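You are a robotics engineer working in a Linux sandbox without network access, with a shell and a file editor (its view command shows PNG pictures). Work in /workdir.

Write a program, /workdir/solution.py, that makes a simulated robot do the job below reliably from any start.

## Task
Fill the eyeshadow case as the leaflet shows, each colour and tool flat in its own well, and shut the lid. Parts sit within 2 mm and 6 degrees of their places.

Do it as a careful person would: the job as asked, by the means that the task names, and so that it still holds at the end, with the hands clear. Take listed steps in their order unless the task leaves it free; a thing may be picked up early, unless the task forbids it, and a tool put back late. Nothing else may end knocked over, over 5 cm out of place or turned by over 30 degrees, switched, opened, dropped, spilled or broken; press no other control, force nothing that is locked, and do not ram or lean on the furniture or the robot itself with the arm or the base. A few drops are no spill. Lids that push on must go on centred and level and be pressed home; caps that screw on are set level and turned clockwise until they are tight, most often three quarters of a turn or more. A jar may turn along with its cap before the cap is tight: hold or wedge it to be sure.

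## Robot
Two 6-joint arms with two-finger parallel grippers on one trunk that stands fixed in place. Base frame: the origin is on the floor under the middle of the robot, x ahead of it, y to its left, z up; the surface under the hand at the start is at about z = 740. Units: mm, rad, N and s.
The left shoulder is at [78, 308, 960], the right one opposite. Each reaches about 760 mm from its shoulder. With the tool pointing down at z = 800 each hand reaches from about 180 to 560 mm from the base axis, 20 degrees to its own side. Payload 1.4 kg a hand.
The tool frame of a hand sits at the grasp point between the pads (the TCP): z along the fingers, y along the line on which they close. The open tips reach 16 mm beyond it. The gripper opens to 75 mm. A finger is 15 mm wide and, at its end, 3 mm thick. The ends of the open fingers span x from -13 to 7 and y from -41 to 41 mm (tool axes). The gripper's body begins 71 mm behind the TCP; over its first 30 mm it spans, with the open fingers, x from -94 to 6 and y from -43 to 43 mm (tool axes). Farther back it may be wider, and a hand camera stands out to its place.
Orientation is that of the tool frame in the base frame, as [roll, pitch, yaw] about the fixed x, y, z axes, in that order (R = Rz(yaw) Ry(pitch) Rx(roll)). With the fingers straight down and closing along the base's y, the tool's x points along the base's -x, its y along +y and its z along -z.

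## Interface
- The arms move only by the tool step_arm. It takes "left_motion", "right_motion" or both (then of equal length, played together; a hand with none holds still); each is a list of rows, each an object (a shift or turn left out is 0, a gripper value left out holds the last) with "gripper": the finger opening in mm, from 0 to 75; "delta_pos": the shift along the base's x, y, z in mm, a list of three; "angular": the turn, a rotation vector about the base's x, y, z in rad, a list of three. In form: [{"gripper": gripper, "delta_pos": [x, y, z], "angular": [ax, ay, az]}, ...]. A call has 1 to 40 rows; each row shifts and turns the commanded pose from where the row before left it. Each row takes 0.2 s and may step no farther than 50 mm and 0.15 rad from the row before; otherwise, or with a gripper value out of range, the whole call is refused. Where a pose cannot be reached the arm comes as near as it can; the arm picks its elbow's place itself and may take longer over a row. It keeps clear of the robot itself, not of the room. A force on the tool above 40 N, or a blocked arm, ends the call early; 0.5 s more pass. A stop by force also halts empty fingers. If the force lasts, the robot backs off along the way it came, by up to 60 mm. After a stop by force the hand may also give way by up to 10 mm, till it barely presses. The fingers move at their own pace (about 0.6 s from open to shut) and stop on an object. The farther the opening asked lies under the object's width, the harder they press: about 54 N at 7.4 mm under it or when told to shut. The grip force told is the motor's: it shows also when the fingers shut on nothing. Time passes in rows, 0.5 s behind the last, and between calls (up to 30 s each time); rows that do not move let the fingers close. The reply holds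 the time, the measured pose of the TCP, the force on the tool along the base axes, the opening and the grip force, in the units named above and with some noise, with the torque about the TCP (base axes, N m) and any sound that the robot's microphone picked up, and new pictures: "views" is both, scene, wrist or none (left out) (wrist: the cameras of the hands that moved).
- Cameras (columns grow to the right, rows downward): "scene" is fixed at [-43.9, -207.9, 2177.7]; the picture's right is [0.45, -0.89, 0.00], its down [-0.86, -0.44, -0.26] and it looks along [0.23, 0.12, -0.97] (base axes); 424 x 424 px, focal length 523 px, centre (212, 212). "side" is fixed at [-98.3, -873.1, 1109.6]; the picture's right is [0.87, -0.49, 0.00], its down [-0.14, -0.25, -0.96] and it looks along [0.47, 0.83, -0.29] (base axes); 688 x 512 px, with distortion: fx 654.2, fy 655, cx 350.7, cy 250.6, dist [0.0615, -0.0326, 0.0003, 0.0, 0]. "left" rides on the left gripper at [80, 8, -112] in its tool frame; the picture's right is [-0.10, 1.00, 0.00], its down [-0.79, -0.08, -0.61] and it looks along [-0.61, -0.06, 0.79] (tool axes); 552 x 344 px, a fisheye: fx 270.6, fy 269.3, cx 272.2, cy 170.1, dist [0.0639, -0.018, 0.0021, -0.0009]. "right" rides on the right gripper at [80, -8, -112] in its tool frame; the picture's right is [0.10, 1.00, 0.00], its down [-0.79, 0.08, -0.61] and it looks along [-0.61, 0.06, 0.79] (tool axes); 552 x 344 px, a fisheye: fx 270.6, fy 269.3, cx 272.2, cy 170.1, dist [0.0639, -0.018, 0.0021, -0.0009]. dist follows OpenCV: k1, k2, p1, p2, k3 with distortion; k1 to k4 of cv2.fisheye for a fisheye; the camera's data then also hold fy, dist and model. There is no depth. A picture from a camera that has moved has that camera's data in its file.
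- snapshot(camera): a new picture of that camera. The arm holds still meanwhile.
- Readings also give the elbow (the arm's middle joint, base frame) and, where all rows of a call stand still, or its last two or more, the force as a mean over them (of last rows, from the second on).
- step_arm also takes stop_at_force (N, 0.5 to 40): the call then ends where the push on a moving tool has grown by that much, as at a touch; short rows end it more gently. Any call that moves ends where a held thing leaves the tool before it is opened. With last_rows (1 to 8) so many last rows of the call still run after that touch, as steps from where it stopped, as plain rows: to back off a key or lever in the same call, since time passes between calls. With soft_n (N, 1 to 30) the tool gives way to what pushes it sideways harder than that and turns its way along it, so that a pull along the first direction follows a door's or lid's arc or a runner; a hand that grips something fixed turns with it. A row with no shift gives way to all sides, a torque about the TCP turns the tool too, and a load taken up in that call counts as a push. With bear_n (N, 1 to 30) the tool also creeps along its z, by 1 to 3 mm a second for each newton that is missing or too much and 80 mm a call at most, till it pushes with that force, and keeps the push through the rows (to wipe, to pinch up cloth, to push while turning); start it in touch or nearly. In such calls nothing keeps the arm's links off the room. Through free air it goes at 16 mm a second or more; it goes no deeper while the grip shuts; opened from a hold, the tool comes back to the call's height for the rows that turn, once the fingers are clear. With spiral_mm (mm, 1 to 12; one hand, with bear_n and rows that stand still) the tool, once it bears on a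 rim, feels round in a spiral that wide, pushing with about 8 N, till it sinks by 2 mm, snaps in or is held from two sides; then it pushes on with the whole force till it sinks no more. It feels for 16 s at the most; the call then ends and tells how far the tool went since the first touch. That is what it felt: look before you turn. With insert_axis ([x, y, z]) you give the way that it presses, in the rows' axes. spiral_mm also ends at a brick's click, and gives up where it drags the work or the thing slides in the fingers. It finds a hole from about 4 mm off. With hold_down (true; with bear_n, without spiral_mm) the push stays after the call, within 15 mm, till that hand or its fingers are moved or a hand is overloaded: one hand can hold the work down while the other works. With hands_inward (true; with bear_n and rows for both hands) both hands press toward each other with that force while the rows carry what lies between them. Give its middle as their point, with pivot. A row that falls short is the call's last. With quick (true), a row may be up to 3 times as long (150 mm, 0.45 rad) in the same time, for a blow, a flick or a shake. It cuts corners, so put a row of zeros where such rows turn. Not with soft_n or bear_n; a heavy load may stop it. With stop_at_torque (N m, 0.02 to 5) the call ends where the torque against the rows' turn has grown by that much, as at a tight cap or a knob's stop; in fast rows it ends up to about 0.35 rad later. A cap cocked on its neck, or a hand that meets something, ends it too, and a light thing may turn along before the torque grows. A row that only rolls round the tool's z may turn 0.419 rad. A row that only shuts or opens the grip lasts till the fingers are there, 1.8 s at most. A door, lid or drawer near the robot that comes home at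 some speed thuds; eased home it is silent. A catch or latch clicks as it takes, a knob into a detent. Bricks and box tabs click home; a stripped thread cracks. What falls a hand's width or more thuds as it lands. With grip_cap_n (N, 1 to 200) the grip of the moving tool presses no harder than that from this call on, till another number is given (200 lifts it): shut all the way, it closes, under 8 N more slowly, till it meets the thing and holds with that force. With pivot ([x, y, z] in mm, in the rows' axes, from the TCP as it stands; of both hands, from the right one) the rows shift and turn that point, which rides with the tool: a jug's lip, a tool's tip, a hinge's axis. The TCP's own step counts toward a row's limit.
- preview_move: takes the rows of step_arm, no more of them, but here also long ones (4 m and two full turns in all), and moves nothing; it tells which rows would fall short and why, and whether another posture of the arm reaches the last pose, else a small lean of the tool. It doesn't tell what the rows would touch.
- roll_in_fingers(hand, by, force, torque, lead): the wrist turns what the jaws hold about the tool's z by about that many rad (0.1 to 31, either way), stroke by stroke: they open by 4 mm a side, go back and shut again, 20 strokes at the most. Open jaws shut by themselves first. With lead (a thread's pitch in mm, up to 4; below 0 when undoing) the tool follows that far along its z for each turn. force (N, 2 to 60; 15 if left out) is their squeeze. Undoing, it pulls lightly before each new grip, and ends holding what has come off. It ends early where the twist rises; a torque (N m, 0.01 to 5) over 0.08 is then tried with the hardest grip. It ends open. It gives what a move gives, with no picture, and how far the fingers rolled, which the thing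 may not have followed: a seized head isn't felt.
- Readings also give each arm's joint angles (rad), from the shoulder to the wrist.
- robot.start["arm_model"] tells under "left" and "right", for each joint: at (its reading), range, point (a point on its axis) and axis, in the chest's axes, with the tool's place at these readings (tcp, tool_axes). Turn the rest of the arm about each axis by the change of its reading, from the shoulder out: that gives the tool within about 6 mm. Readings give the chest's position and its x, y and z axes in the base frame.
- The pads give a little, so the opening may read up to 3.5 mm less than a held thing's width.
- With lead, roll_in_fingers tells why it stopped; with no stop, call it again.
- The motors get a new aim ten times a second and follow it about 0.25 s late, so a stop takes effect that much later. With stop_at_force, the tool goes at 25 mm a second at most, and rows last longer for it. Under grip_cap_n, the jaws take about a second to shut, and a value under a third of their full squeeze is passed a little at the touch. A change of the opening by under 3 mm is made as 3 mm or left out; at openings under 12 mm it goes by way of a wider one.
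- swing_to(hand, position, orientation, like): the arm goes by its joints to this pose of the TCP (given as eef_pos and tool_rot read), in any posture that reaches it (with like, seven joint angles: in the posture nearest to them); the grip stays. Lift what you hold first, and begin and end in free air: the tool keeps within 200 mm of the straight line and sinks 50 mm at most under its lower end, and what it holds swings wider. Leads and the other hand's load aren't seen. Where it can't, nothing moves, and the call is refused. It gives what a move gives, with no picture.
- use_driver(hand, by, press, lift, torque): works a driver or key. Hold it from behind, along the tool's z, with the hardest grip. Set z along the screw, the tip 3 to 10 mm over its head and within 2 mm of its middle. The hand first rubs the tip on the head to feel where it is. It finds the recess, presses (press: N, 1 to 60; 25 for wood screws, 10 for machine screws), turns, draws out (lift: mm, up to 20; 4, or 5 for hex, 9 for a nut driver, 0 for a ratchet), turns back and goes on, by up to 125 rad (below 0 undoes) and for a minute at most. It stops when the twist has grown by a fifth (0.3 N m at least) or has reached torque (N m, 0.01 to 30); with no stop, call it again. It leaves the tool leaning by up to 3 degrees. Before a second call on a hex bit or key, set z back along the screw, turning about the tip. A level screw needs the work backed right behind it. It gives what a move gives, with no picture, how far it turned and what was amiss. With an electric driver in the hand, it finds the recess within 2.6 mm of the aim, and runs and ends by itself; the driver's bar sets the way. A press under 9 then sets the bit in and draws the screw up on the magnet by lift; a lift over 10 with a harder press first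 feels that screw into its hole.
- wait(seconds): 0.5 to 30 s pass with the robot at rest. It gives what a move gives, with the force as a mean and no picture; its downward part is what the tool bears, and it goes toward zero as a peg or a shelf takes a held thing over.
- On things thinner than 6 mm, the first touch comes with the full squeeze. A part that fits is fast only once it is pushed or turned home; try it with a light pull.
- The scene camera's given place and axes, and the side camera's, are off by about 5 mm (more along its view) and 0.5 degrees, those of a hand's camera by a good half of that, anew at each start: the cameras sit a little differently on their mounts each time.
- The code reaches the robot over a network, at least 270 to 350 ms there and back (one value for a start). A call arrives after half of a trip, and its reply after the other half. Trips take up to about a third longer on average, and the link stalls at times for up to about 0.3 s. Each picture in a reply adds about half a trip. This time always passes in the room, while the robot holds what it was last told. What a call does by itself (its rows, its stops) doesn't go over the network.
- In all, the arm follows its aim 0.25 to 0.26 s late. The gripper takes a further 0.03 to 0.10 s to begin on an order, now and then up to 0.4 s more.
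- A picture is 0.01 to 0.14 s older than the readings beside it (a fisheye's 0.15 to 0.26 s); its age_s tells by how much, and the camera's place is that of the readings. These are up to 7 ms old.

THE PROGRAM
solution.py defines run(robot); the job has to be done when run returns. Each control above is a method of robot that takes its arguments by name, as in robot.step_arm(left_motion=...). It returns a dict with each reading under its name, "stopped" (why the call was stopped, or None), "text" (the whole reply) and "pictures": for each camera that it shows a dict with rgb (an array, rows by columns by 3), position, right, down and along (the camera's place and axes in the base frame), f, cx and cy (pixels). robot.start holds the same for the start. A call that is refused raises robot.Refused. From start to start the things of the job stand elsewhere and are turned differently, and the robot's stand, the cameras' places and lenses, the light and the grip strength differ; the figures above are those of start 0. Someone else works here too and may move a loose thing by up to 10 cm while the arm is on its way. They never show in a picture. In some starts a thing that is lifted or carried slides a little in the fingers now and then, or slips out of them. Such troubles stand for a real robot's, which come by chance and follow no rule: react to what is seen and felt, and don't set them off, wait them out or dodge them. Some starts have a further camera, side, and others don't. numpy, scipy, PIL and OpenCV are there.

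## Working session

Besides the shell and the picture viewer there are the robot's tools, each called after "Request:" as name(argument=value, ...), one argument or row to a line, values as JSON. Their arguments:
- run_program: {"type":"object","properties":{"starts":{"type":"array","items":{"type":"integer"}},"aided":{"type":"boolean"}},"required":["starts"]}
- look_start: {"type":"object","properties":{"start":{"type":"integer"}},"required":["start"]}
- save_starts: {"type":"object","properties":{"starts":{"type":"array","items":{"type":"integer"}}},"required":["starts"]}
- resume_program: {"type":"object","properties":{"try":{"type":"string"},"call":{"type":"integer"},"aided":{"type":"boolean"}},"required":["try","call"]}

Start 0 reads:
time_s: 0.0
left_eef_pos: [286.5, 426.9, 1001.8]
left_tool_rot: [3.122, -0.011, -3.138]
left_contact_force: [0.3, 0.1, 0.9]
left_moment: [-0.02, 0.0, -0.03]
left_grip_width: 75.0
left_grip_force: 0.2
left_joint angles: [-0.428, 0.105, 0.0, 1.63, 1.407, 1.593, -0.424]
left_elbow: [103.0, 320.1, 1222.9]
right_eef_pos: [329.8, -220.7, 1005.4]
right_tool_rot: [-3.14, 0.014, -3.14]
right_contact_force: [-0.2, -0.1, -0.2]
right_moment: [-0.02, -0.04, 0.0]
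right_grip_width: 75.0
right_grip_force: 0.1
right_joint angles: [0.25, 0.19, 0.0, 1.513, 1.426, 1.576, 0.248]
right_elbow: [128.1, -283.0, 1219.0]
chest position: [-0.0, -0.2, 960.1]
chest axes: [[1.0, 0.0, 0.0], [0.0, 1.0, 0.0], [0.0, 0.0, 1.0]]
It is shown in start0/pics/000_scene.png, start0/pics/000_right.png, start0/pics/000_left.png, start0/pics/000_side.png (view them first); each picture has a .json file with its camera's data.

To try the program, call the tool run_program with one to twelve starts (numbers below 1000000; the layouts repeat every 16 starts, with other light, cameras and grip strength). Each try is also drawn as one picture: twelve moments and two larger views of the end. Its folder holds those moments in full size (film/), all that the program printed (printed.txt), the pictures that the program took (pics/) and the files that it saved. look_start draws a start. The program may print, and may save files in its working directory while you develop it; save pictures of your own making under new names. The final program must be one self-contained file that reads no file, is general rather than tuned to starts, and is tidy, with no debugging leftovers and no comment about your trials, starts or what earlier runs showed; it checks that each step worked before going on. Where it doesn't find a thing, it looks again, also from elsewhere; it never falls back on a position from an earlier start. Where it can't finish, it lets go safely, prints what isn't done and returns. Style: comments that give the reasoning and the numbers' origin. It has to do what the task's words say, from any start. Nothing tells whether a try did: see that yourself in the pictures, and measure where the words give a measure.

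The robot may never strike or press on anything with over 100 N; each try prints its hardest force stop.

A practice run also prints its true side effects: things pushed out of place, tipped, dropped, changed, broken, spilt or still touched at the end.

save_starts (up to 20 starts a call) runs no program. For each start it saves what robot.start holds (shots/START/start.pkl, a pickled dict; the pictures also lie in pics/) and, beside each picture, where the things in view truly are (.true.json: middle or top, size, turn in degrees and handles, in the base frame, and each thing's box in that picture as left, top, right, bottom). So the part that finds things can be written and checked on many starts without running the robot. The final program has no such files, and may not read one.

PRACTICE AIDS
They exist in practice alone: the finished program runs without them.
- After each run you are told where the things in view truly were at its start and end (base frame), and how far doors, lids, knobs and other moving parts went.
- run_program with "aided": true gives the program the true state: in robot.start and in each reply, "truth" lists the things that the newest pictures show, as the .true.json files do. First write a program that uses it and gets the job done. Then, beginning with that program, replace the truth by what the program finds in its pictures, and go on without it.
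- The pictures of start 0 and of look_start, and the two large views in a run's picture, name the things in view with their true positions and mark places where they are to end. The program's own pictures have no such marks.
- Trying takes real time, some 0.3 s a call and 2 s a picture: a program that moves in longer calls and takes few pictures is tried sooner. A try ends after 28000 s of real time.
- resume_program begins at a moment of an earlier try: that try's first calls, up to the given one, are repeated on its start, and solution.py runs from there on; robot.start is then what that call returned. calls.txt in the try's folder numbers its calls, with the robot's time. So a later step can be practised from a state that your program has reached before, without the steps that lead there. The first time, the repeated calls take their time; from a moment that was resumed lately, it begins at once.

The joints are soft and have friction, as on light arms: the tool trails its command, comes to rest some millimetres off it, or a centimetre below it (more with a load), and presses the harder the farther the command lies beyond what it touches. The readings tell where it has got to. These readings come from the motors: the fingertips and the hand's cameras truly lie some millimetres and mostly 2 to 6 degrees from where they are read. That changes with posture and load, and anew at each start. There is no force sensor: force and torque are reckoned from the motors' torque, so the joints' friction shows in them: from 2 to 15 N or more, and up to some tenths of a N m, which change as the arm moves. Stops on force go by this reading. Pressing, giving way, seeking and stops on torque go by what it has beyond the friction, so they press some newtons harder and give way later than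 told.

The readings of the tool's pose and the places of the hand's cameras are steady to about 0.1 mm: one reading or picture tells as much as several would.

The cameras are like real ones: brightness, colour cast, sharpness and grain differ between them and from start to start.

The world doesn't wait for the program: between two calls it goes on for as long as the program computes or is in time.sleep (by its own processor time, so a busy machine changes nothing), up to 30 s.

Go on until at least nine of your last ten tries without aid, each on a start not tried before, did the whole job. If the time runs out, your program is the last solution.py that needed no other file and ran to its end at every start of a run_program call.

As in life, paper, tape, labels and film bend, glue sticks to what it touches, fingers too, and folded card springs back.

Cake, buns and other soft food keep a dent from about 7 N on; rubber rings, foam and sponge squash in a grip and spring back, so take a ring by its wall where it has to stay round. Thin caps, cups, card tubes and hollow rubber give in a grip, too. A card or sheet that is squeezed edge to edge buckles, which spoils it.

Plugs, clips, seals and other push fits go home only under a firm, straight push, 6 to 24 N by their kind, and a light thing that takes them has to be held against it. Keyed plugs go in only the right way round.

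```bash
cd /workdir; ls -laR . | head -50; nproc; free -g; python3 -c "import sys, numpy, scipy, cv2; print(sys.version, numpy.__version__, scipy.__version__, cv2.__version__)"; cat start0/pics/*.json
```

```text
.:
total 16
drwxr-xr-x  4 agent agent 4096 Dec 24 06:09 .
drwxr-xr-x 22 root  root  4096 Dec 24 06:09 ..
drwxr-xr-x  2 agent agent 4096 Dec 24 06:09 pics
drwxr-xr-x  3 agent agent 4096 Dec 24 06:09 start0

./pics:
total 8
drwxr-xr-x 2 agent agent 4096 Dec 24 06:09 .
drwxr-xr-x 4 agent agent 4096 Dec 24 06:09 ..

./start0:
total 12
drwxr-xr-x 3 agent agent 4096 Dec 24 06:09 .
drwxr-xr-x 4 agent agent 4096 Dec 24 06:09 ..
drwxr-xr-x 2 agent agent 4096 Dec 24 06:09 pics

./start0/pics:
total 1284
drwxr-xr-x 2 agent agent   4096 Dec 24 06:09 .
drwxr-xr-x 3 agent agent   4096 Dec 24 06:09 ..
-rw-r--r-- 1 agent agent    272 Jan  1  1970 000_left.json
-rw-r--r-- 1 agent agent 242974 Jan  1  1970 000_left.png
-rw-r--r-- 1 agent agent    274 Jan  1  1970 000_right.json
-rw-r--r-- 1 agent agent 255919 Jan  1  1970 000_right.png
-rw-r--r-- 1 agent agent    196 Jan  1  1970 000_scene.json
-rw-r--r-- 1 agent agent 324174 Jan  1  1970 000_scene.png
-rw-r--r-- 1 agent agent    271 Jan  1  1970 000_side.json
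-rw-r--r-- 1 agent agent 457197 Jan  1  1970 000_side.png
2
               total        used        free      shared  buff/cache   available
Mem:               3           0           3           0           0           3
Swap:              0           0           0
3.13.15 (main, Aug  5 2026, 12:25:43) [GCC 15.3.0] 2.3.5 1.16.1 4.12.0
{"position": [208.4, 433.2, 1115.6], "right": [0.0935, 0.9954, 0.0189], "down": [0.7931, -0.0859, 0.603], "along": [0.6019, -0.0414, -0.7975], "f": 270.6, "cx": 272.2, "cy": 170.1, "fy": 269.3, "dist": [0.0639, -0.018, 0.0021, -0.0009], "model": "fisheye", "age_s": 0.213}{"position": [248.3, -228.7, 1117.5], "right": [-0.0993, 0.9951, -0.0025], "down": [0.7777, 0.0792, 0.6236], "along": [0.6207, 0.0599, -0.7817], "f": 270.6, "cx": 272.2, "cy": 170.1, "fy": 269.3, "dist": [0.0639, -0.018, 0.0021, -0.0009], "model": "fisheye", "age_s": 0.196}{"position": [-43.9, -207.9, 2177.7], "right": [0.4547, -0.8906, 0.0], "down": [-0.861, -0.4396, -0.2557], "along": [0.2277, 0.1163, -0.9668], "f": 523.0, "cx": 212.0, "cy": 212.0, "age_s": 0.104}{"position": [-98.3, -873.1, 1109.6], "right": [0.8705, -0.4921, 0.0], "down": [-0.1426, -0.2523, -0.9571], "along": [0.471, 0.8332, -0.2898], "f": 654.2, "cx": 350.7, "cy": 250.6, "fy": 655.0, "dist": [0.0615, -0.0326, 0.0003, 0.0, 0], "model": "radial", "age_s": 0.114}
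```

View /workdir/start0/pics/000_scene.png

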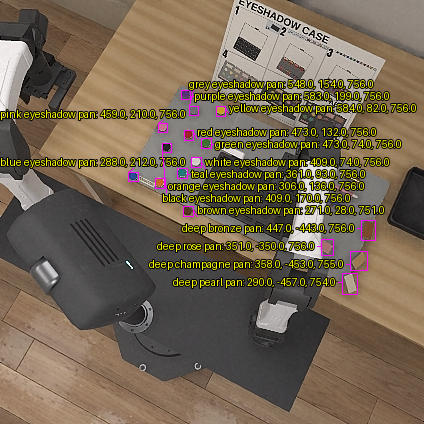

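View /workdir/start0/pics/000_right.png

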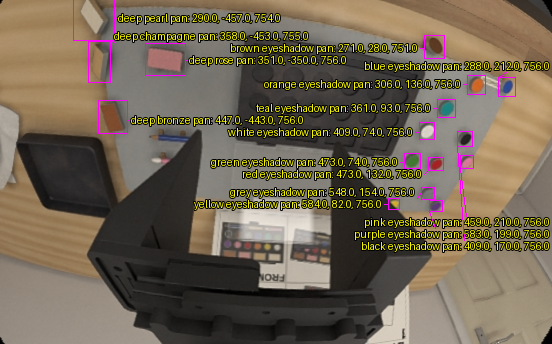

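View /workdir/start0/pics/000_left.png

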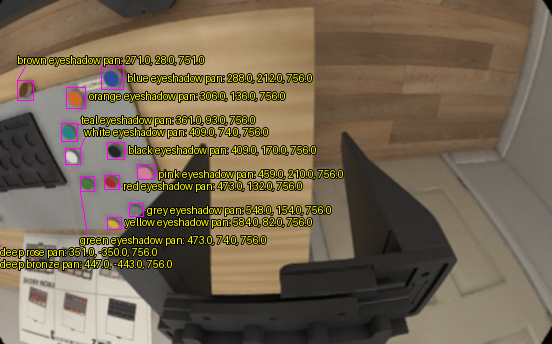

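View /workdir/start0/pics/000_side.png

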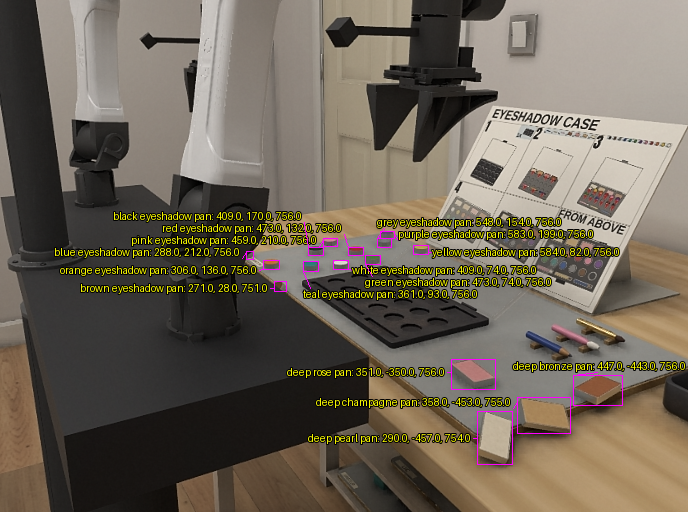

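Request:
save_starts(
  starts=[0,1,2,3,4,5,6,7,8,9,10,11,12,13,14,15],
)

```text
shots/0: start.pkl, pics/000_scene.true.json, pics/000_right.true.json, pics/000_left.true.json, pics/000_side.true.json
shots/1: start.pkl, pics/000_scene.true.json, pics/000_right.true.json, pics/000_left.true.json, pics/000_side.true.json
shots/2: start.pkl, pics/000_scene.true.json, pics/000_right.true.json, pics/000_left.true.json, pics/000_side.true.json
shots/3: start.pkl, pics/000_scene.true.json, pics/000_right.true.json, pics/000_left.true.json, pics/000_side.true.json
shots/4: start.pkl, pics/000_scene.true.json, pics/000_right.true.json, pics/000_left.true.json, pics/000_side.true.json
shots/5: start.pkl, pics/000_scene.true.json, pics/000_right.true.json, pics/000_left.true.json, pics/000_side.true.json
shots/6: start.pkl, pics/000_scene.true.json, pics/000_right.true.json, pics/000_left.true.json, pics/000_side.true.json
shots/7: start.pkl, pics/000_scene.true.json, pics/000_right.true.json, pics/000_left.true.json, pics/000_side.true.json
shots/8: start.pkl, pics/000_scene.true.json, pics/000_right.true.json, pics/000_left.true.json, pics/000_side.true.json
shots/9: start.pkl, pics/000_scene.true.json, pics/000_right.true.json, pics/000_left.true.json, pics/000_side.true.json
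shots/10: start.pkl, pics/000_scene.true.json, pics/000_right.true.json, pics/000_left.true.json, pics/000_side.true.json
shots/11: start.pkl, pics/000_scene.true.json, pics/000_right.true.json, pics/000_left.true.json, pics/000_side.true.json
shots/12: start.pkl, pics/000_scene.true.json, pics/000_right.true.json, pics/000_left.true.json, pics/000_side.true.json
shots/13: start.pkl, pics/000_scene.true.json, pics/000_right.true.json, pics/000_left.true.json, pics/000_side.true.json
shots/14: start.pkl, pics/000_scene.true.json, pics/000_right.true.json, pics/000_left.true.json, pics/000_side.true.json
shots/15: start.pkl, pics/000_scene.true.json, pics/000_right.true.json, pics/000_left.true.json, pics/000_side.true.json
```

```bash
cd /workdir; ls -R shots/0 shots/1; for f in shots/0/pics/*.true.json; do echo $f; cat $f; echo; done; python3 -c "
import pickle
d=pickle.load(open('shots/0/start.pkl','rb'))
for k,v in d.items():
    if k=='pictures':
        for c,p in v.items(): print(c,{a:(b if a!='rgb' else b.shape) for a,b in p.items()})
    else: print(k,repr(v))
"
```

```text
shots/0:
pics
start.pkl

shots/0/pics:
000_left.json
000_left.png
000_left.true.json
000_right.json
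000_right.png
000_right.true.json
000_scene.json
000_scene.png
000_scene.true.json
000_side.json
000_side.png
000_side.true.json

shots/1:
pics
start.pkl

shots/1/pics:
000_left.json
000_left.png
000_left.true.json
000_right.json
000_right.png
000_right.true.json
000_scene.json
000_scene.png
000_scene.true.json
000_side.json
000_side.png
000_side.true.json
shots/0/pics/000_left.true.json
{"time_s": 0.0, "things": [{"name": "white eyeshadow pan", "centre": [409.0, 74.0, 756.0], "size": [27.0, 27.0, 9.0], "yaw": -85.0, "tilt": 0, "foot_top_z": [752.0, 761.0], "box": [65, 148, 80, 164]}, {"name": "yellow eyeshadow pan", "centre": [584.0, 82.0, 756.0], "size": [27.0, 27.0, 9.0], "yaw": 83.0, "tilt": 0, "foot_top_z": [752.0, 761.0], "box": [107, 217, 121, 229]}, {"name": "orange eyeshadow pan", "centre": [306.0, 136.0, 756.0], "size": [27.0, 27.0, 9.0], "yaw": -116.0, "tilt": 0, "foot_top_z": [752.0, 761.0], "box": [66, 87, 85, 108]}, {"name": "red eyeshadow pan", "centre": [473.0, 132.0, 756.0], "size": [27.0, 27.0, 9.0], "yaw": -11.0, "tilt": 0, "foot_top_z": [752.0, 761.0], "box": [104, 175, 119, 189]}, {"name": "pink eyeshadow pan", "centre": [459.0, 210.0, 756.0], "size": [27.0, 27.0, 9.0], "yaw": -121.0, "tilt": 0, "foot_top_z": [752.0, 761.0], "box": [137, 164, 154, 179]}, {"name": "purple eyeshadow pan", "centre": [583.0, 199.0, 756.0], "size": [27.0, 27.0, 9.0], "yaw": 98.0, "tilt": 0, "foot_top_z": [752.0, 761.0]}, {"name": "green eyeshadow pan", "centre": [473.0, 74.0, 756.0], "size": [27.0, 27.0, 9.0], "yaw": 26.0, "tilt": 0, "foot_top_z": [752.0, 761.0], "box": [80, 176, 94, 191]}, {"name": "teal eyeshadow pan", "centre": [361.0, 93.0, 756.0], "size": [27.0, 27.0, 9.0], "yaw": 172.0, "tilt": 0, "foot_top_z": [752.0, 761.0], "box": [61, 123, 77, 141]}, {"name": "blue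 eyeshadow pan", "centre": [288.0, 212.0, 756.0], "size": [27.0, 27.0, 9.0], "yaw": 119.0, "tilt": 0, "foot_top_z": [752.0, 761.0], "box": [101, 67, 123, 89]}, {"name": "grey eyeshadow pan", "centre": [548.0, 154.0, 756.0], "size": [27.0, 27.0, 9.0], "yaw": 86.0, "tilt": 0, "foot_top_z": [752.0, 761.0], "box": [129, 203, 143, 216]}, {"name": "brown eyeshadow pan", "centre": [271.0, 28.0, 751.0], "size": [27.0, 27.0, 9.0], "yaw": 13.0, "tilt": 37, "foot_top_z": [738.0, 764.0], "box": [17, 80, 33, 100]}, {"name": "black eyeshadow pan", "centre": [409.0, 170.0, 756.0], "size": [27.0, 27.0, 9.0], "yaw": -106.0, "tilt": 0, "foot_top_z": [752.0, 761.0], "box": [107, 142, 124, 159]}, {"name": "deep pearl pan", "centre": [290.0, -457.0, 754.0], "size": [49.0, 28.0, 9.0], "yaw": 44.0, "tilt": 22, "foot_top_z": [739.0, 768.0]}, {"name": "deep champagne pan", "centre": [358.0, -453.0, 755.0], "size": [49.0, 28.0, 9.0], "yaw": 158.0, "tilt": 32, "foot_top_z": [739.0, 772.0]}, {"name": "deep rose pan", "centre": [351.0, -350.0, 756.0], "size": [49.0, 28.0, 9.0], "yaw": 84.0, "tilt": 0, "foot_top_z": [752.0, 761.0], "box": [-51, 149, -41, 161]}, {"name": "deep bronze pan", "centre": [447.0, -443.0, 756.0], "size": [49.0, 28.0, 9.0], "yaw": -169.0, "tilt": 0, "foot_top_z": [752.0, 761.0], "box": [-51, 178, -37, 196]}]}
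shots/0/pics/000_right.true.json
{"time_s": 0.0, "things": [{"name": "white eyeshadow pan", "centre": [409.0, 74.0, 756.0], "size": [27.0, 27.0, 9.0], "yaw": -85.0, "tilt": 0, "foot_top_z": [752.0, 761.0], "box": [419, 122, 434, 139]}, {"name": "yellow eyeshadow pan", "centre": [584.0, 82.0, 756.0], "size": [27.0, 27.0, 9.0], "yaw": 83.0, "tilt": 0, "foot_top_z": [752.0, 761.0], "box": [388, 198, 399, 209]}, {"name": "orange eyeshadow pan", "centre": [306.0, 136.0, 756.0], "size": [27.0, 27.0, 9.0], "yaw": -116.0, "tilt": 0, "foot_top_z": [752.0, 761.0], "box": [467, 75, 485, 94]}, {"name": "red eyeshadow pan", "centre": [473.0, 132.0, 756.0], "size": [27.0, 27.0, 9.0], "yaw": -11.0, "tilt": 0, "foot_top_z": [752.0, 761.0], "box": [428, 157, 443, 170]}, {"name": "pink eyeshadow pan", "centre": [459.0, 210.0, 756.0], "size": [27.0, 27.0, 9.0], "yaw": -121.0, "tilt": 0, "foot_top_z": [752.0, 761.0], "box": [460, 155, 473, 168]}, {"name": "purple eyeshadow pan", "centre": [583.0, 199.0, 756.0], "size": [27.0, 27.0, 9.0], "yaw": 98.0, "tilt": 0, "foot_top_z": [752.0, 761.0], "box": [429, 200, 442, 211]}, {"name": "green eyeshadow pan", "centre": [473.0, 74.0, 756.0], "size": [27.0, 27.0, 9.0], "yaw": 26.0, "tilt": 0, "foot_top_z": [752.0, 761.0], "box": [404, 153, 420, 168]}, {"name": "teal eyeshadow pan", "centre": [361.0, 93.0, 756.0], "size": [27.0, 27.0, 9.0], "yaw": 172.0, "tilt": 0, "foot_top_z": [752.0, 761.0], "box": [437, 99, 455, 117]}, {"name": "blue eyeshadow pan", "centre": [288.0, 212.0, 756.0], "size": [27.0, 27.0, 9.0], "yaw": 119.0, "tilt": 0, "foot_top_z": [752.0, 761.0], "box": [498, 77, 515, 96]}, {"name": "grey eyeshadow pan", "centre": [548.0, 154.0, 756.0], "size": [27.0, 27.0, 9.0], "yaw": 86.0, "tilt": 0, "foot_top_z": [752.0, 761.0], "box": [421, 187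, 434, 199]}, {"name": "brown eyeshadow pan", "centre": [271.0, 28.0, 751.0], "size": [27.0, 27.0, 9.0], "yaw": 13.0, "tilt": 37, "foot_top_z": [738.0, 764.0], "box": [424, 35, 444, 58]}, {"name": "black eyeshadow pan", "centre": [409.0, 170.0, 756.0], "size": [27.0, 27.0, 9.0], "yaw": -106.0, "tilt": 0, "foot_top_z": [752.0, 761.0], "box": [457, 131, 472, 146]}, {"name": "deep pearl pan", "centre": [290.0, -457.0, 754.0], "size": [49.0, 28.0, 9.0], "yaw": 44.0, "tilt": 22, "foot_top_z": [739.0, 768.0], "box": [73, -9, 114, 40]}, {"name": "deep champagne pan", "centre": [358.0, -453.0, 755.0], "size": [49.0, 28.0, 9.0], "yaw": 158.0, "tilt": 32, "foot_top_z": [739.0, 772.0], "box": [88, 41, 110, 82]}, {"name": "deep rose pan", "centre": [351.0, -350.0, 756.0], "size": [49.0, 28.0, 9.0], "yaw": 84.0, "tilt": 0, "foot_top_z": [752.0, 761.0], "box": [145, 43, 185, 75]}, {"name": "deep bronze pan", "centre": [447.0, -443.0, 756.0], "size": [49.0, 28.0, 9.0], "yaw": -169.0, "tilt": 0, "foot_top_z": [752.0, 761.0], "box": [98, 100, 127, 133]}]}
shots/0/pics/000_scene.true.json
{"time_s": 0.0, "things": [{"name": "white eyeshadow pan", "centre": [409.0, 74.0, 756.0], "size": [27.0, 27.0, 9.0], "yaw": -85.0, "tilt": 0, "foot_top_z": [752.0, 761.0], "box": [191, 157, 201, 167]}, {"name": "yellow eyeshadow pan", "centre": [584.0, 82.0, 756.0], "size": [27.0, 27.0, 9.0], "yaw": 83.0, "tilt": 0, "foot_top_z": [752.0, 761.0], "box": [216, 106, 225, 116]}, {"name": "orange eyeshadow pan", "centre": [306.0, 136.0, 756.0], "size": [27.0, 27.0, 9.0], "yaw": -116.0, "tilt": 0, "foot_top_z": [752.0, 761.0], "box": [155, 178, 164, 188]}, {"name": "red eyeshadow pan", "centre": [473.0, 132.0, 756.0], "size": [27.0, 27.0, 9.0], "yaw": -11.0, "tilt": 0, "foot_top_z": [752.0, 761.0], "box": [184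, 130, 193, 140]}, {"name": "pink eyeshadow pan", "centre": [459.0, 210.0, 756.0], "size": [27.0, 27.0, 9.0], "yaw": -121.0, "tilt": 0, "foot_top_z": [752.0, 761.0], "box": [158, 123, 167, 132]}, {"name": "purple eyeshadow pan", "centre": [583.0, 199.0, 756.0], "size": [27.0, 27.0, 9.0], "yaw": 98.0, "tilt": 0, "foot_top_z": [752.0, 761.0], "box": [181, 90, 190, 99]}, {"name": "green eyeshadow pan", "centre": [473.0, 74.0, 756.0], "size": [27.0, 27.0, 9.0], "yaw": 26.0, "tilt": 0, "foot_top_z": [752.0, 761.0], "box": [201, 138, 211, 148]}, {"name": "teal eyeshadow pan", "centre": [361.0, 93.0, 756.0], "size": [27.0, 27.0, 9.0], "yaw": 172.0, "tilt": 0, "foot_top_z": [752.0, 761.0], "box": [177, 168, 187, 178]}, {"name": "blue eyeshadow pan", "centre": [288.0, 212.0, 756.0], "size": [27.0, 27.0, 9.0], "yaw": 119.0, "tilt": 0, "foot_top_z": [752.0, 761.0], "box": [128, 172, 138, 181]}, {"name": "grey eyeshadow pan", "centre": [548.0, 154.0, 756.0], "size": [27.0, 27.0, 9.0], "yaw": 86.0, "tilt": 0, "foot_top_z": [752.0, 761.0], "box": [189, 106, 198, 115]}, {"name": "brown eyeshadow pan", "centre": [271.0, 28.0, 751.0], "size": [27.0, 27.0, 9.0], "yaw": 13.0, "tilt": 37, "foot_top_z": [738.0, 764.0], "box": [183, 206, 193, 216]}, {"name": "black eyeshadow pan", "centre": [409.0, 170.0, 756.0], "size": [27.0, 27.0, 9.0], "yaw": -106.0, "tilt": 0, "foot_top_z": [752.0, 761.0], "box": [162, 143, 171, 152]}, {"name": "deep pearl pan", "centre": [290.0, -457.0, 754.0], "size": [49.0, 28.0, 9.0], "yaw": 44.0, "tilt": 22, "foot_top_z": [739.0, 768.0], "box": [342, 273, 357, 294]}, {"name": "deep champagne pan", "centre": [358.0, -453.0, 755.0], "size": [49.0, 28.0, 9.0], "yaw": 158.0, "tilt": 32, "foot_top_z": [739.0, 772.0], "box": [350, 251, 367, 270]}, {"name": "deep rose pan",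 "centre": [351.0, -350.0, 756.0], "size": [49.0, 28.0, 9.0], "yaw": 84.0, "tilt": 0, "foot_top_z": [752.0, 761.0], "box": [321, 239, 333, 255]}, {"name": "deep bronze pan", "centre": [447.0, -443.0, 756.0], "size": [49.0, 28.0, 9.0], "yaw": -169.0, "tilt": 0, "foot_top_z": [752.0, 761.0], "box": [361, 220, 375, 240]}]}
shots/0/pics/000_side.true.json
{"time_s": 0.0, "things": [{"name": "white eyeshadow pan", "centre": [409.0, 74.0, 756.0], "size": [27.0, 27.0, 9.0], "yaw": -85.0, "tilt": 0, "foot_top_z": [752.0, 761.0], "box": [333, 260, 348, 269]}, {"name": "yellow eyeshadow pan", "centre": [584.0, 82.0, 756.0], "size": [27.0, 27.0, 9.0], "yaw": 83.0, "tilt": 0, "foot_top_z": [752.0, 761.0], "box": [413, 245, 428, 254]}, {"name": "orange eyeshadow pan", "centre": [306.0, 136.0, 756.0], "size": [27.0, 27.0, 9.0], "yaw": -116.0, "tilt": 0, "foot_top_z": [752.0, 761.0], "box": [263, 260, 279, 269]}, {"name": "red eyeshadow pan", "centre": [473.0, 132.0, 756.0], "size": [27.0, 27.0, 9.0], "yaw": -11.0, "tilt": 0, "foot_top_z": [752.0, 761.0], "box": [348, 247, 363, 255]}, {"name": "pink eyeshadow pan", "centre": [459.0, 210.0, 756.0], "size": [27.0, 27.0, 9.0], "yaw": -121.0, "tilt": 0, "foot_top_z": [752.0, 761.0], "box": [323, 238, 337, 246]}, {"name": "purple eyeshadow pan", "centre": [583.0, 199.0, 756.0], "size": [27.0, 27.0, 9.0], "yaw": 98.0, "tilt": 0, "foot_top_z": [752.0, 761.0], "box": [380, 231, 394, 238]}, {"name": "green eyeshadow pan", "centre": [473.0, 74.0, 756.0], "size": [27.0, 27.0, 9.0], "yaw": 26.0, "tilt": 0, "foot_top_z": [752.0, 761.0], "box": [365, 255, 380, 264]}, {"name": "teal eyeshadow pan", "centre": [361.0, 93.0, 756.0], "size": [27.0, 27.0, 9.0], "yaw": 172.0, "tilt": 0, "foot_top_z": [752.0, 761.0], "box": [303, 261, 318, 271]}, {"name": "blue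 eyeshadow pan", "centre": [288.0, 212.0, 756.0], "size": [27.0, 27.0, 9.0], "yaw": 119.0, "tilt": 0, "foot_top_z": [752.0, 761.0], "box": [246, 251, 253, 259]}, {"name": "grey eyeshadow pan", "centre": [548.0, 154.0, 756.0], "size": [27.0, 27.0, 9.0], "yaw": 86.0, "tilt": 0, "foot_top_z": [752.0, 761.0], "box": [377, 238, 391, 247]}, {"name": "brown eyeshadow pan", "centre": [271.0, 28.0, 751.0], "size": [27.0, 27.0, 9.0], "yaw": 13.0, "tilt": 37, "foot_top_z": [738.0, 764.0], "box": [274, 281, 286, 291]}, {"name": "black eyeshadow pan", "centre": [409.0, 170.0, 756.0], "size": [27.0, 27.0, 9.0], "yaw": -106.0, "tilt": 0, "foot_top_z": [752.0, 761.0], "box": [308, 247, 323, 255]}, {"name": "deep pearl pan", "centre": [290.0, -457.0, 754.0], "size": [49.0, 28.0, 9.0], "yaw": 44.0, "tilt": 22, "foot_top_z": [739.0, 768.0], "box": [477, 411, 512, 464]}, {"name": "deep champagne pan", "centre": [358.0, -453.0, 755.0], "size": [49.0, 28.0, 9.0], "yaw": 158.0, "tilt": 32, "foot_top_z": [739.0, 772.0], "box": [517, 397, 570, 433]}, {"name": "deep rose pan", "centre": [351.0, -350.0, 756.0], "size": [49.0, 28.0, 9.0], "yaw": 84.0, "tilt": 0, "foot_top_z": [752.0, 761.0], "box": [451, 359, 495, 389]}, {"name": "deep bronze pan", "centre": [447.0, -443.0, 756.0], "size": [49.0, 28.0, 9.0], "yaw": -169.0, "tilt": 0, "foot_top_z": [752.0, 761.0], "box": [573, 375, 622, 405]}]}
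stopped None
text 'time_s: 0.0\nleft_eef_pos: [286.5, 426.9, 1001.8]\nleft_tool_rot: [3.122, -0.011, -3.138]\nleft_contact_force: [0.3, 0.1, 0.9]\nleft_moment: [-0.02, 0.0, -0.03]\nleft_grip_width: 75.0\nleft_grip_force: 0.2\nleft_joint angles: [-0.428, 0.105, 0.0, 1.63, 1.407, 1.593, -0.424]\nleft_elbow: [103.0, 320.1, 1222.9]\nright_eef_pos: [329.8, -220.7, 1005.4]\nright_tool_rot: [-3.14, 0.014, -3.14]\nright_contact_force: [-0.2, -0.1, -0.2]\nright_moment: [-0.02, -0.04, 0.0]\nright_grip_width: 75.0\nright_grip_force: 0.1\nright_joint angles: [0.25, 0.19, 0.0, 1.513, 1.426, 1.576, 0.248]\nright_elbow: [128.1, -283.0, 1219.0]\nchest position: [-0.0, -0.2, 960.1]\nchest axes: [[1.0, 0.0, 0.0], [0.0, 1.0, 0.0], [0.0, 0.0, 1.0]]'
time_s 0.0
left_eef_pos [286.5, 426.9, 1001.8]
left_tool_rot [3.122, -0.011, -3.138]
left_contact_force [0.3, 0.1, 0.9]
left_moment [-0.02, 0.0, -0.03]
left_grip_width 75.0
left_grip_force 0.2
left_joint angles [-0.428, 0.105, 0.0, 1.63, 1.407, 1.593, -0.424]
left_elbow [103.0, 320.1, 1222.9]
right_eef_pos [329.8, -220.7, 1005.4]
right_tool_rot [-3.14, 0.014, -3.14]
right_contact_force [-0.2, -0.1, -0.2]
right_moment [-0.02, -0.04, 0.0]
right_grip_width 75.0
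right_grip_force 0.1
right_joint angles [0.25, 0.19, 0.0, 1.513, 1.426, 1.576, 0.248]
right_elbow [128.1, -283.0, 1219.0]
chest position [-0.0, -0.2, 960.1]
chest axes [[1.0, 0.0, 0.0], [0.0, 1.0, 0.0], [0.0, 0.0, 1.0]]
scene {'position': array([ -43.9, -207.9, 2177.7]), 'right': array([ 0.4547, -0.8906,  0.    ]), 'down': array([-0.861 , -0.4396, -0.2557]), 'along': array([ 0.2277,  0.1163, -0.9668]), 'f': 523.0, 'cx': 212.0, 'cy': 212.0, 'age_s': 0.104, 'rgb': (424, 424, 3)}
right {'position': array([ 248.3, -228.7, 1117.5]), 'right': array([-0.0993,  0.9951, -0.0025]), 'down': array([0.7777, 0.0792, 0.6236]), 'along': array([ 0.6207,  0.0599, -0.7817]), 'f': 270.6, 'cx': 272.2, 'cy': 170.1, 'fy': 269.3, 'dist': array([ 0.0639, -0.018 ,  0.0021, -0.0009]), 'model': 'fisheye', 'age_s': 0.196, 'rgb': (344, 552, 3)}
left {'position': array([ 208.4,  433.2, 1115.6]), 'right': array([0.0935, 0.9954, 0.0189]), 'down': array([ 0.7931, -0.0859,  0.603 ]), 'along': array([ 0.6019, -0.0414, -0.7975]), 'f': 270.6, 'cx': 272.2, 'cy': 170.1, 'fy': 269.3, 'dist': array([ 0.0639, -0.018 ,  0.0021, -0.0009]), 'model': 'fisheye', 'age_s': 0.213, 'rgb': (344, 552, 3)}
side {'position': array([ -98.3, -873.1, 1109.6]), 'right': array([ 0.8705, -0.4921,  0.    ]), 'down': array([-0.1426, -0.2523, -0.9571]), 'along': array([ 0.471 ,  0.8332, -0.2898]), 'f': 654.2, 'cx': 350.7, 'cy': 250.6, 'fy': 655.0, 'dist': array([ 0.0615, -0.0326,  0.0003,  0.    ,  0.    ]), 'model': 'radial', 'age_s': 0.114, 'rgb': (512, 688, 3)}
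arm_model {'left': {'at': [-0.42743, 0.10489, 0.0, 1.63084, 1.40726, 1.59331, -0.42324], 'range': [[-2.58309, 3.01942], [-1.53589, 2.05949], [0.0, 0.0], [0.03491, 3.05433], [-1.53589, 1.53589], [0.03491, 3.10669], [-2.05949, 2.05949]], 'point': [[60.0, 300.0, -40.9], [78.2, 308.3, 0.0], [78.2, 308.3, 0.0], [103.4, 319.7, 262.6], [332.3, 424.0, 281.5], [368.1, 440.3, 207.5], [331.8, 424.6, 172.2]], 'axis': [[0.0, 0.0, -1.0], [-0.4145, 0.9101, 0.0], [0.0, 0.0, 0.0], [-0.4145, 0.9101, 0.0], [-0.4145, 0.9101, 0.0], [0.9101, 0.4145, -0.0014], [0.0105, -0.0199, 0.9997]], 'slides': [False, False, False, False, False, False, False], 'tcp': [286.4, 427.1, 41.7], 'tool_axes': [[-0.9999, -0.0042, 0.0105], [-0.004, 0.9998, 0.0199], [-0.0105, 0.0199, -0.9997]]}, 'right': {'at': [0.24976, 0.18989, 0.0, 1.51355, 1.42541, 1.57533, 0.24784], 'range': [[-2.58309, 3.01942], [-1.53589, 2.05949], [0.0, 0.0], [0.03491, 3.05433], [-1.53589, 1.53589], [0.03491, 3.10669], [-2.05949, 2.05949]], 'point': [[60.0, -300.0, -40.9], [79.4, -295.0, 0.0], [79.4, -295.0, 0.0], [127.7, -282.7, 259.3], [370.7, -220.7, 286.3], [409.9, -210.8, 212.9], [372.1, -220.6, 177.1]], 'axis': [[0.0, 0.0, 1.0], [-0.2471, 0.969, 0.0], [0.0, 0.0, 0.0], [-0.2471, 0.969, 0.0], [-0.2471, 0.969, 0.0], [-0.9689, -0.2471, -0.0128], [0.0135, -0.0013, -0.9999]], 'slides': [False, False, False, False, False, False, False], 'tcp': [329.8, -220.8, 45.5], 'tool_axes': [[-0.9999, -0.0019, -0.0135], [-0.0019, 1.0, -0.0013], [0.0135, -0.0013, -0.9999]]}}
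```

```bash
cd /workdir; mkdir -p v; python3 -c "
import pickle, numpy as np, cv2
from PIL import Image
for s in range(16):
    d=pickle.load(open(f'shots/{s}/start.pkl','rb'))
    print(s, list(d['pictures']), d['left_eef_pos'], d['right_eef_pos'], d['chest position'], [ (c, p['rgb'].shape, p['f'], p['position']) for c,p in d['pictures'].items() if c in ('scene','side')])
d=pickle.load(open('shots/0/start.pkl','rb'))
for c,p in d['pictures'].items():
    Image.fromarray(p['rgb']).resize((p['rgb'].shape[1]*2,p['rgb'].shape[0]*2),Image.LANCZOS).save(f'v/s0_{c}.png')
"
```

```text
0 ['scene', 'right', 'left', 'side'] [286.5, 426.9, 1001.8] [329.8, -220.7, 1005.4] [-0.0, -0.2, 960.1] [('scene', (424, 424, 3), 523.0, array([ -43.9, -207.9, 2177.7])), ('side', (512, 688, 3), 654.2, array([ -98.3, -873.1, 1109.6]))]
1 ['scene', 'right', 'left', 'side'] [272.2, 447.3, 965.9] [250.4, -478.2, 966.0] [0.0, 0.1, 960.1] [('scene', (424, 424, 3), 582.5, array([ -78.7,  114.1, 2108. ])), ('side', (512, 688, 3), 672.0, array([ 692.3,  828.4, 1208.3]))]
2 ['scene', 'right', 'left', 'side'] [244.9, 480.9, 996.2] [265.9, -79.6, 1024.7] [-0.0, -0.1, 960.0] [('scene', (424, 424, 3), 582.5, array([  53.4,   39.7, 2127.4])), ('side', (512, 688, 3), 687.8, array([  98. , -767.2, 1071.1]))]
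3 ['scene', 'right', 'left', 'side'] [277.6, 439.5, 965.7] [301.6, -144.8, 967.4] [-0.1, -0.0, 960.1] [('scene', (424, 424, 3), 582.5, array([ -96.7, -234.7, 2144.2])), ('side', (512, 688, 3), 563.9, array([ 271.7, -926.8, 1112.1]))]
4 ['scene', 'right', 'left', 'side'] [305.1, 132.0, 1002.4] [314.5, -114.8, 968.0] [0.0, -0.2, 960.1] [('scene', (424, 424, 3), 582.5, array([ 678.1,  158.1, 2099.5])), ('side', (512, 688, 3), 620.5, array([ 138.3, -839.1, 1242.3]))]
5 ['scene', 'right', 'left', 'side'] [270.7, 453.1, 965.3] [301.7, -141.8, 967.5] [-0.1, 0.1, 959.9] [('scene', (424, 424, 3), 582.5, array([ -10. ,   18.1, 2126.1])), ('side', (512, 688, 3), 554.1, array([ 369.9, -854.5, 1214.6]))]
6 ['scene', 'right', 'left', 'side'] [322.0, 84.9, 968.7] [351.4, -181.1, 967.4] [0.0, -0.0, 959.9] [('scene', (424, 424, 3), 582.5, array([ 366.5, -415. , 2112.3])), ('side', (512, 688, 3), 687.8, array([  55.7, 1074.9, 1325.3]))]
7 ['scene', 'right', 'left', 'side'] [290.2, 415.3, 962.5] [343.0, -274.0, 967.6] [0.0, 0.0, 960.3] [('scene', (424, 424, 3), 408.8, array([ 166. ,   82.1, 1822.6])), ('side', (512, 688, 3), 639.5, array([ 163.7, -902.3, 1079.9]))]
8 ['scene', 'right', 'left', 'side'] [276.6, 442.9, 995.9] [349.2, -235.5, 967.3] [0.1, -0.0, 959.9] [('scene', (424, 424, 3), 506.2, array([ 489. , -178.8, 2189.1])), ('side', (512, 688, 3), 687.8, array([ 102.5, 1217. , 1173.8]))]
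9 ['scene', 'right', 'left', 'side'] [283.4, 434.2, 989.6] [312.9, -233.2, 997.4] [0.0, 0.1, 959.8] [('scene', (424, 424, 3), 412.0, array([ 430.6, -225.7, 1839.8])), ('side', (512, 688, 3), 687.8, array([  -49.3, -1152.4,  1397. ]))]
10 ['scene', 'right', 'left', 'side'] [284.0, 431.3, 966.4] [324.3, -223.9, 967.1] [0.1, 0.0, 960.1] [('scene', (424, 424, 3), 536.0, array([ 156.6, -326.9, 2192.2])), ('side', (512, 688, 3), 687.8, array([   54.7, -1220.2,  1407.4]))]
11 ['scene', 'right', 'left', 'side'] [233.6, 492.6, 998.6] [268.9, -39.4, 968.3] [-0.0, -0.0, 960.0] [('scene', (424, 424, 3), 396.2, array([ 297. ,  -88.7, 1804.3])), ('side', (512, 688, 3), 607.3, array([ 199.9,  942.3, 1108.5]))]
12 ['scene', 'right', 'left', 'side'] [266.5, 458.3, 986.6] [304.0, -134.6, 967.2] [-0.0, 0.0, 960.0] [('scene', (424, 424, 3), 469.4, array([  71.4,    2.4, 2155.9])), ('side', (512, 688, 3), 627.5, array([ -53.9, -760.6, 1166.5]))]
13 ['scene', 'right', 'left', 'side'] [292.6, 409.7, 964.4] [217.8, -507.9, 966.2] [-0.1, -0.2, 960.0] [('scene', (424, 424, 3), 512.1, array([  78.1,   48.7, 2181. ])), ('side', (512, 688, 3), 687.8, array([  16.3,  780.4, 1133.9]))]
14 ['scene', 'right', 'left', 'side'] [285.5, 428.1, 1013.0] [341.5, -198.1, 966.7] [-0.1, 0.0, 959.9] [('scene', (424, 424, 3), 480.5, array([  38.2, -155.3, 2181.4])), ('side', (512, 688, 3), 651.7, array([ 176.1, -945.7, 1081. ]))]
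15 ['scene', 'right', 'left', 'side'] [310.8, 121.0, 1001.0] [303.6, -137.5, 967.4] [-0.1, -0.0, 960.0] [('scene', (424, 424, 3), 422.8, array([ 375.7, -200.9, 1795. ])), ('side', (512, 688, 3), 543.5, array([ 134.2, -898.5, 1135.5]))]
```

View /workdir/v/s0_side.png

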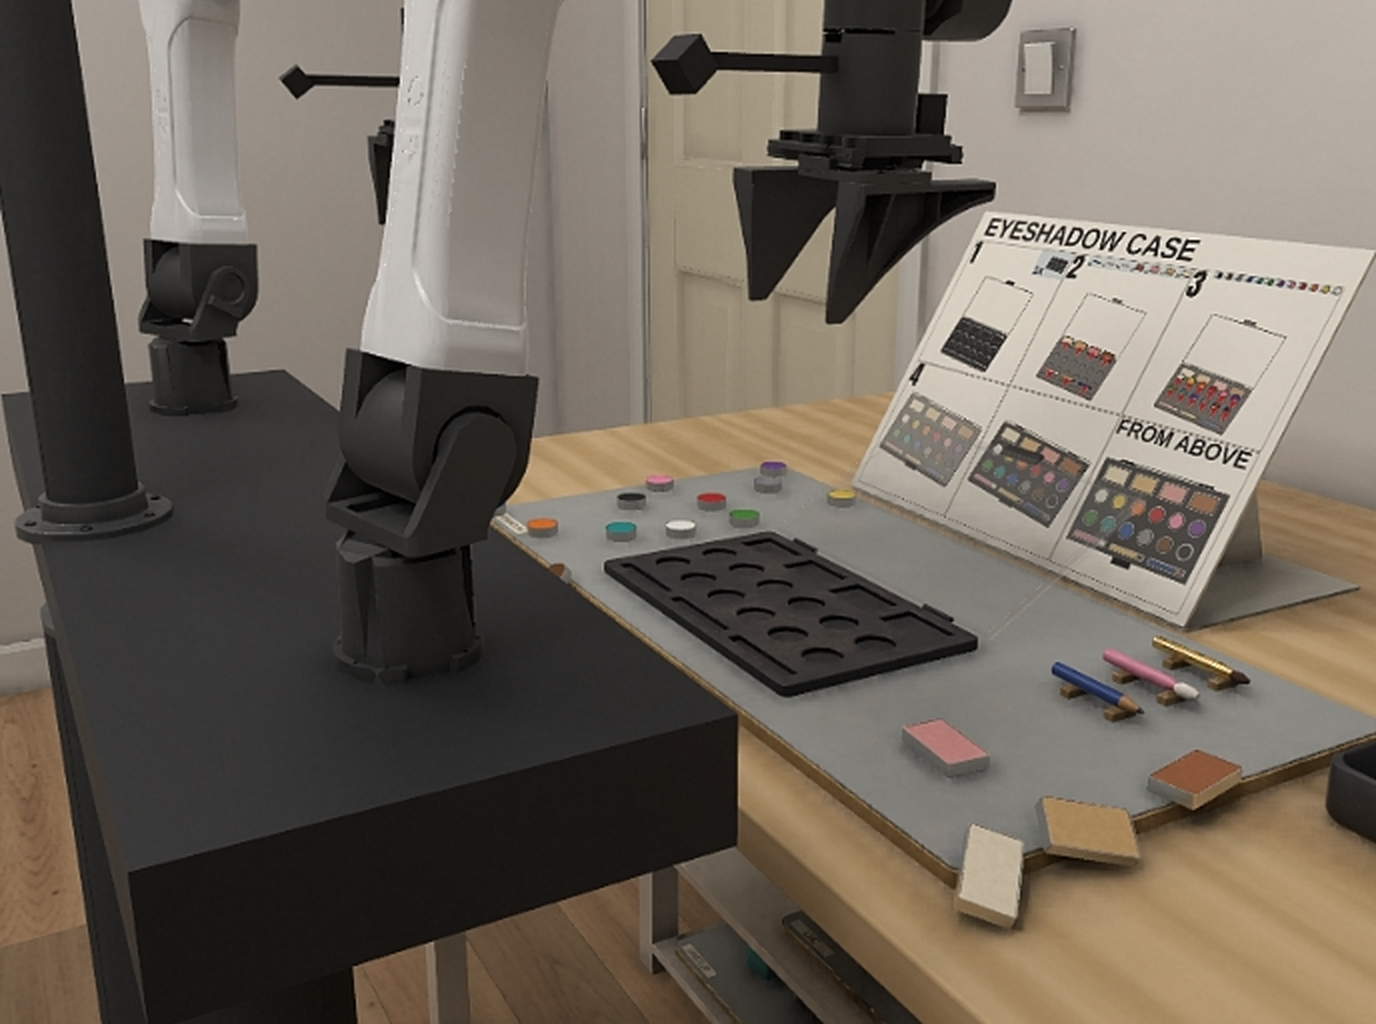

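View /workdir/v/s0_right.png

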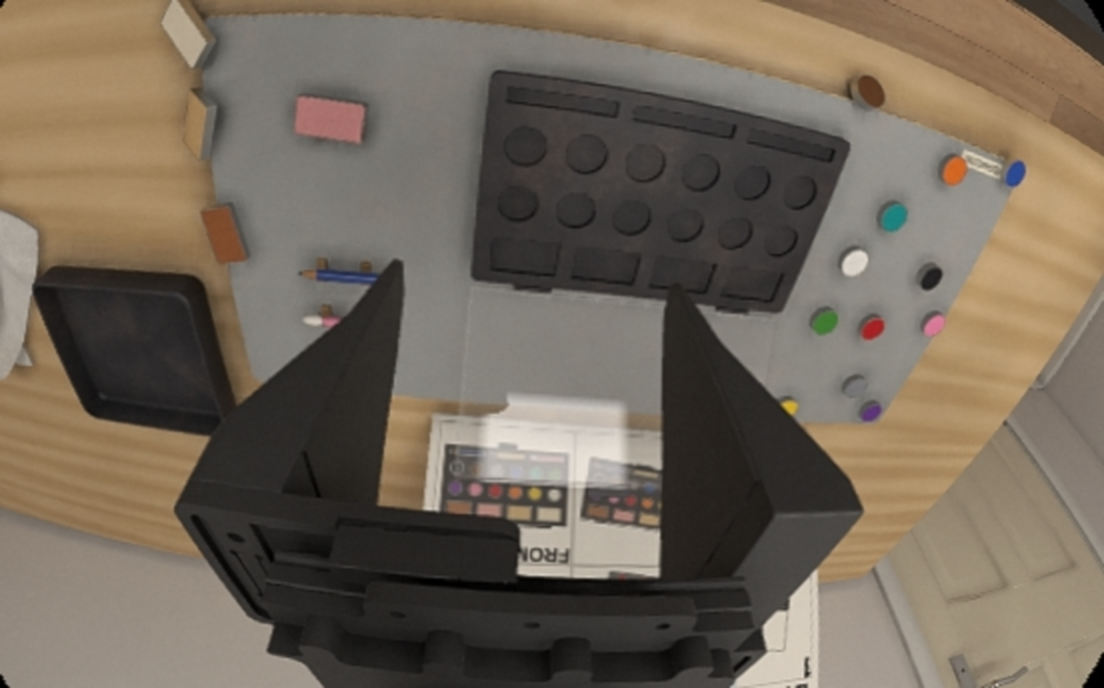

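View /workdir/v/s0_scene.png

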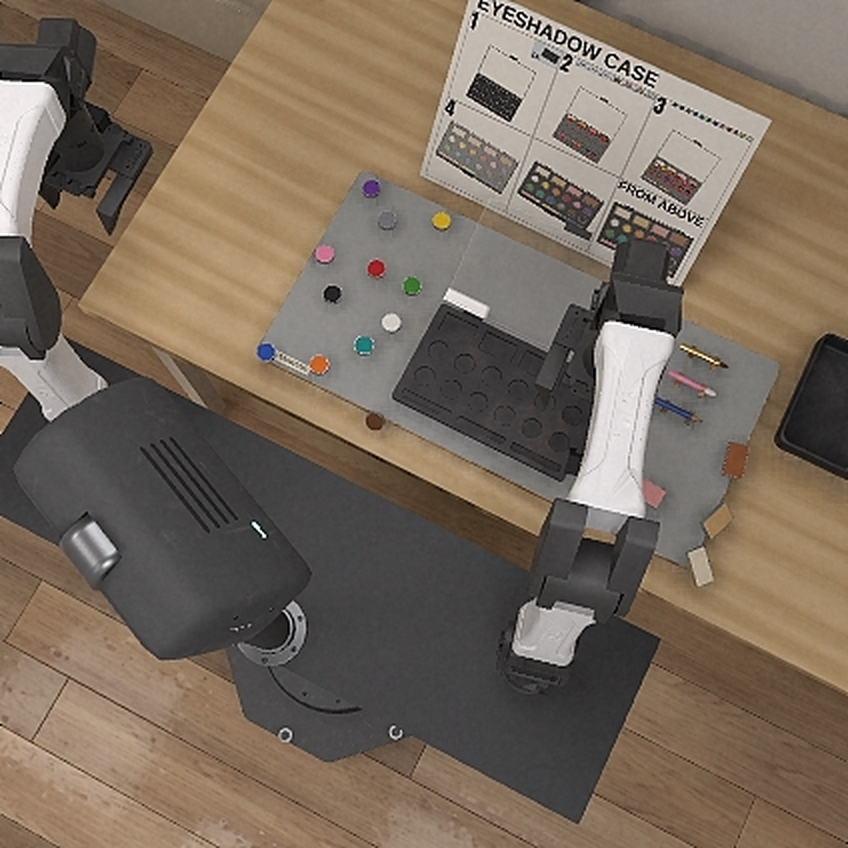

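```bash
cd /workdir; python3 -c "
import pickle, numpy as np, cv2
from PIL import Image
def proj(p,X):
    d=np.array(X)-p['position']; return np.array([d@p['right'],d@p['down']])/(d@p['along'])*p['f']+[p['cx'],p['cy']]
ims=[]
for s in range(16):
    d=pickle.load(open(f'shots/{s}/start.pkl','rb'))
    p=d['pictures']['scene']
    # top view
    xs=np.arange(1000,150,-1.6); ys=np.arange(620,-620,-1.6)
    X,Y=np.meshgrid(xs,ys,indexing='ij')
    P=np.stack([X,Y,np.full_like(X,755)],-1)-p['position']
    u=P@p['right']/(P@p['along'])*p['f']+p['cx']; v=P@p['down']/(P@p['along'])*p['f']+p['cy']
    im=cv2.remap(p['rgb'],u.astype('f4'),v.astype('f4'),cv2.INTER_CUBIC)
    cv2.putText(im,str(s),(5,25),0,0.9,(255,255,0),2)
    ims.append(im)
for k in range(4):
    a=np.vstack([np.hstack(ims[4*k:4*k+2]),np.hstack(ims[4*k+2:4*k+4])])
    Image.fromarray(a).save(f'v/top{k}.png')
"
```

```text
(no output)
```

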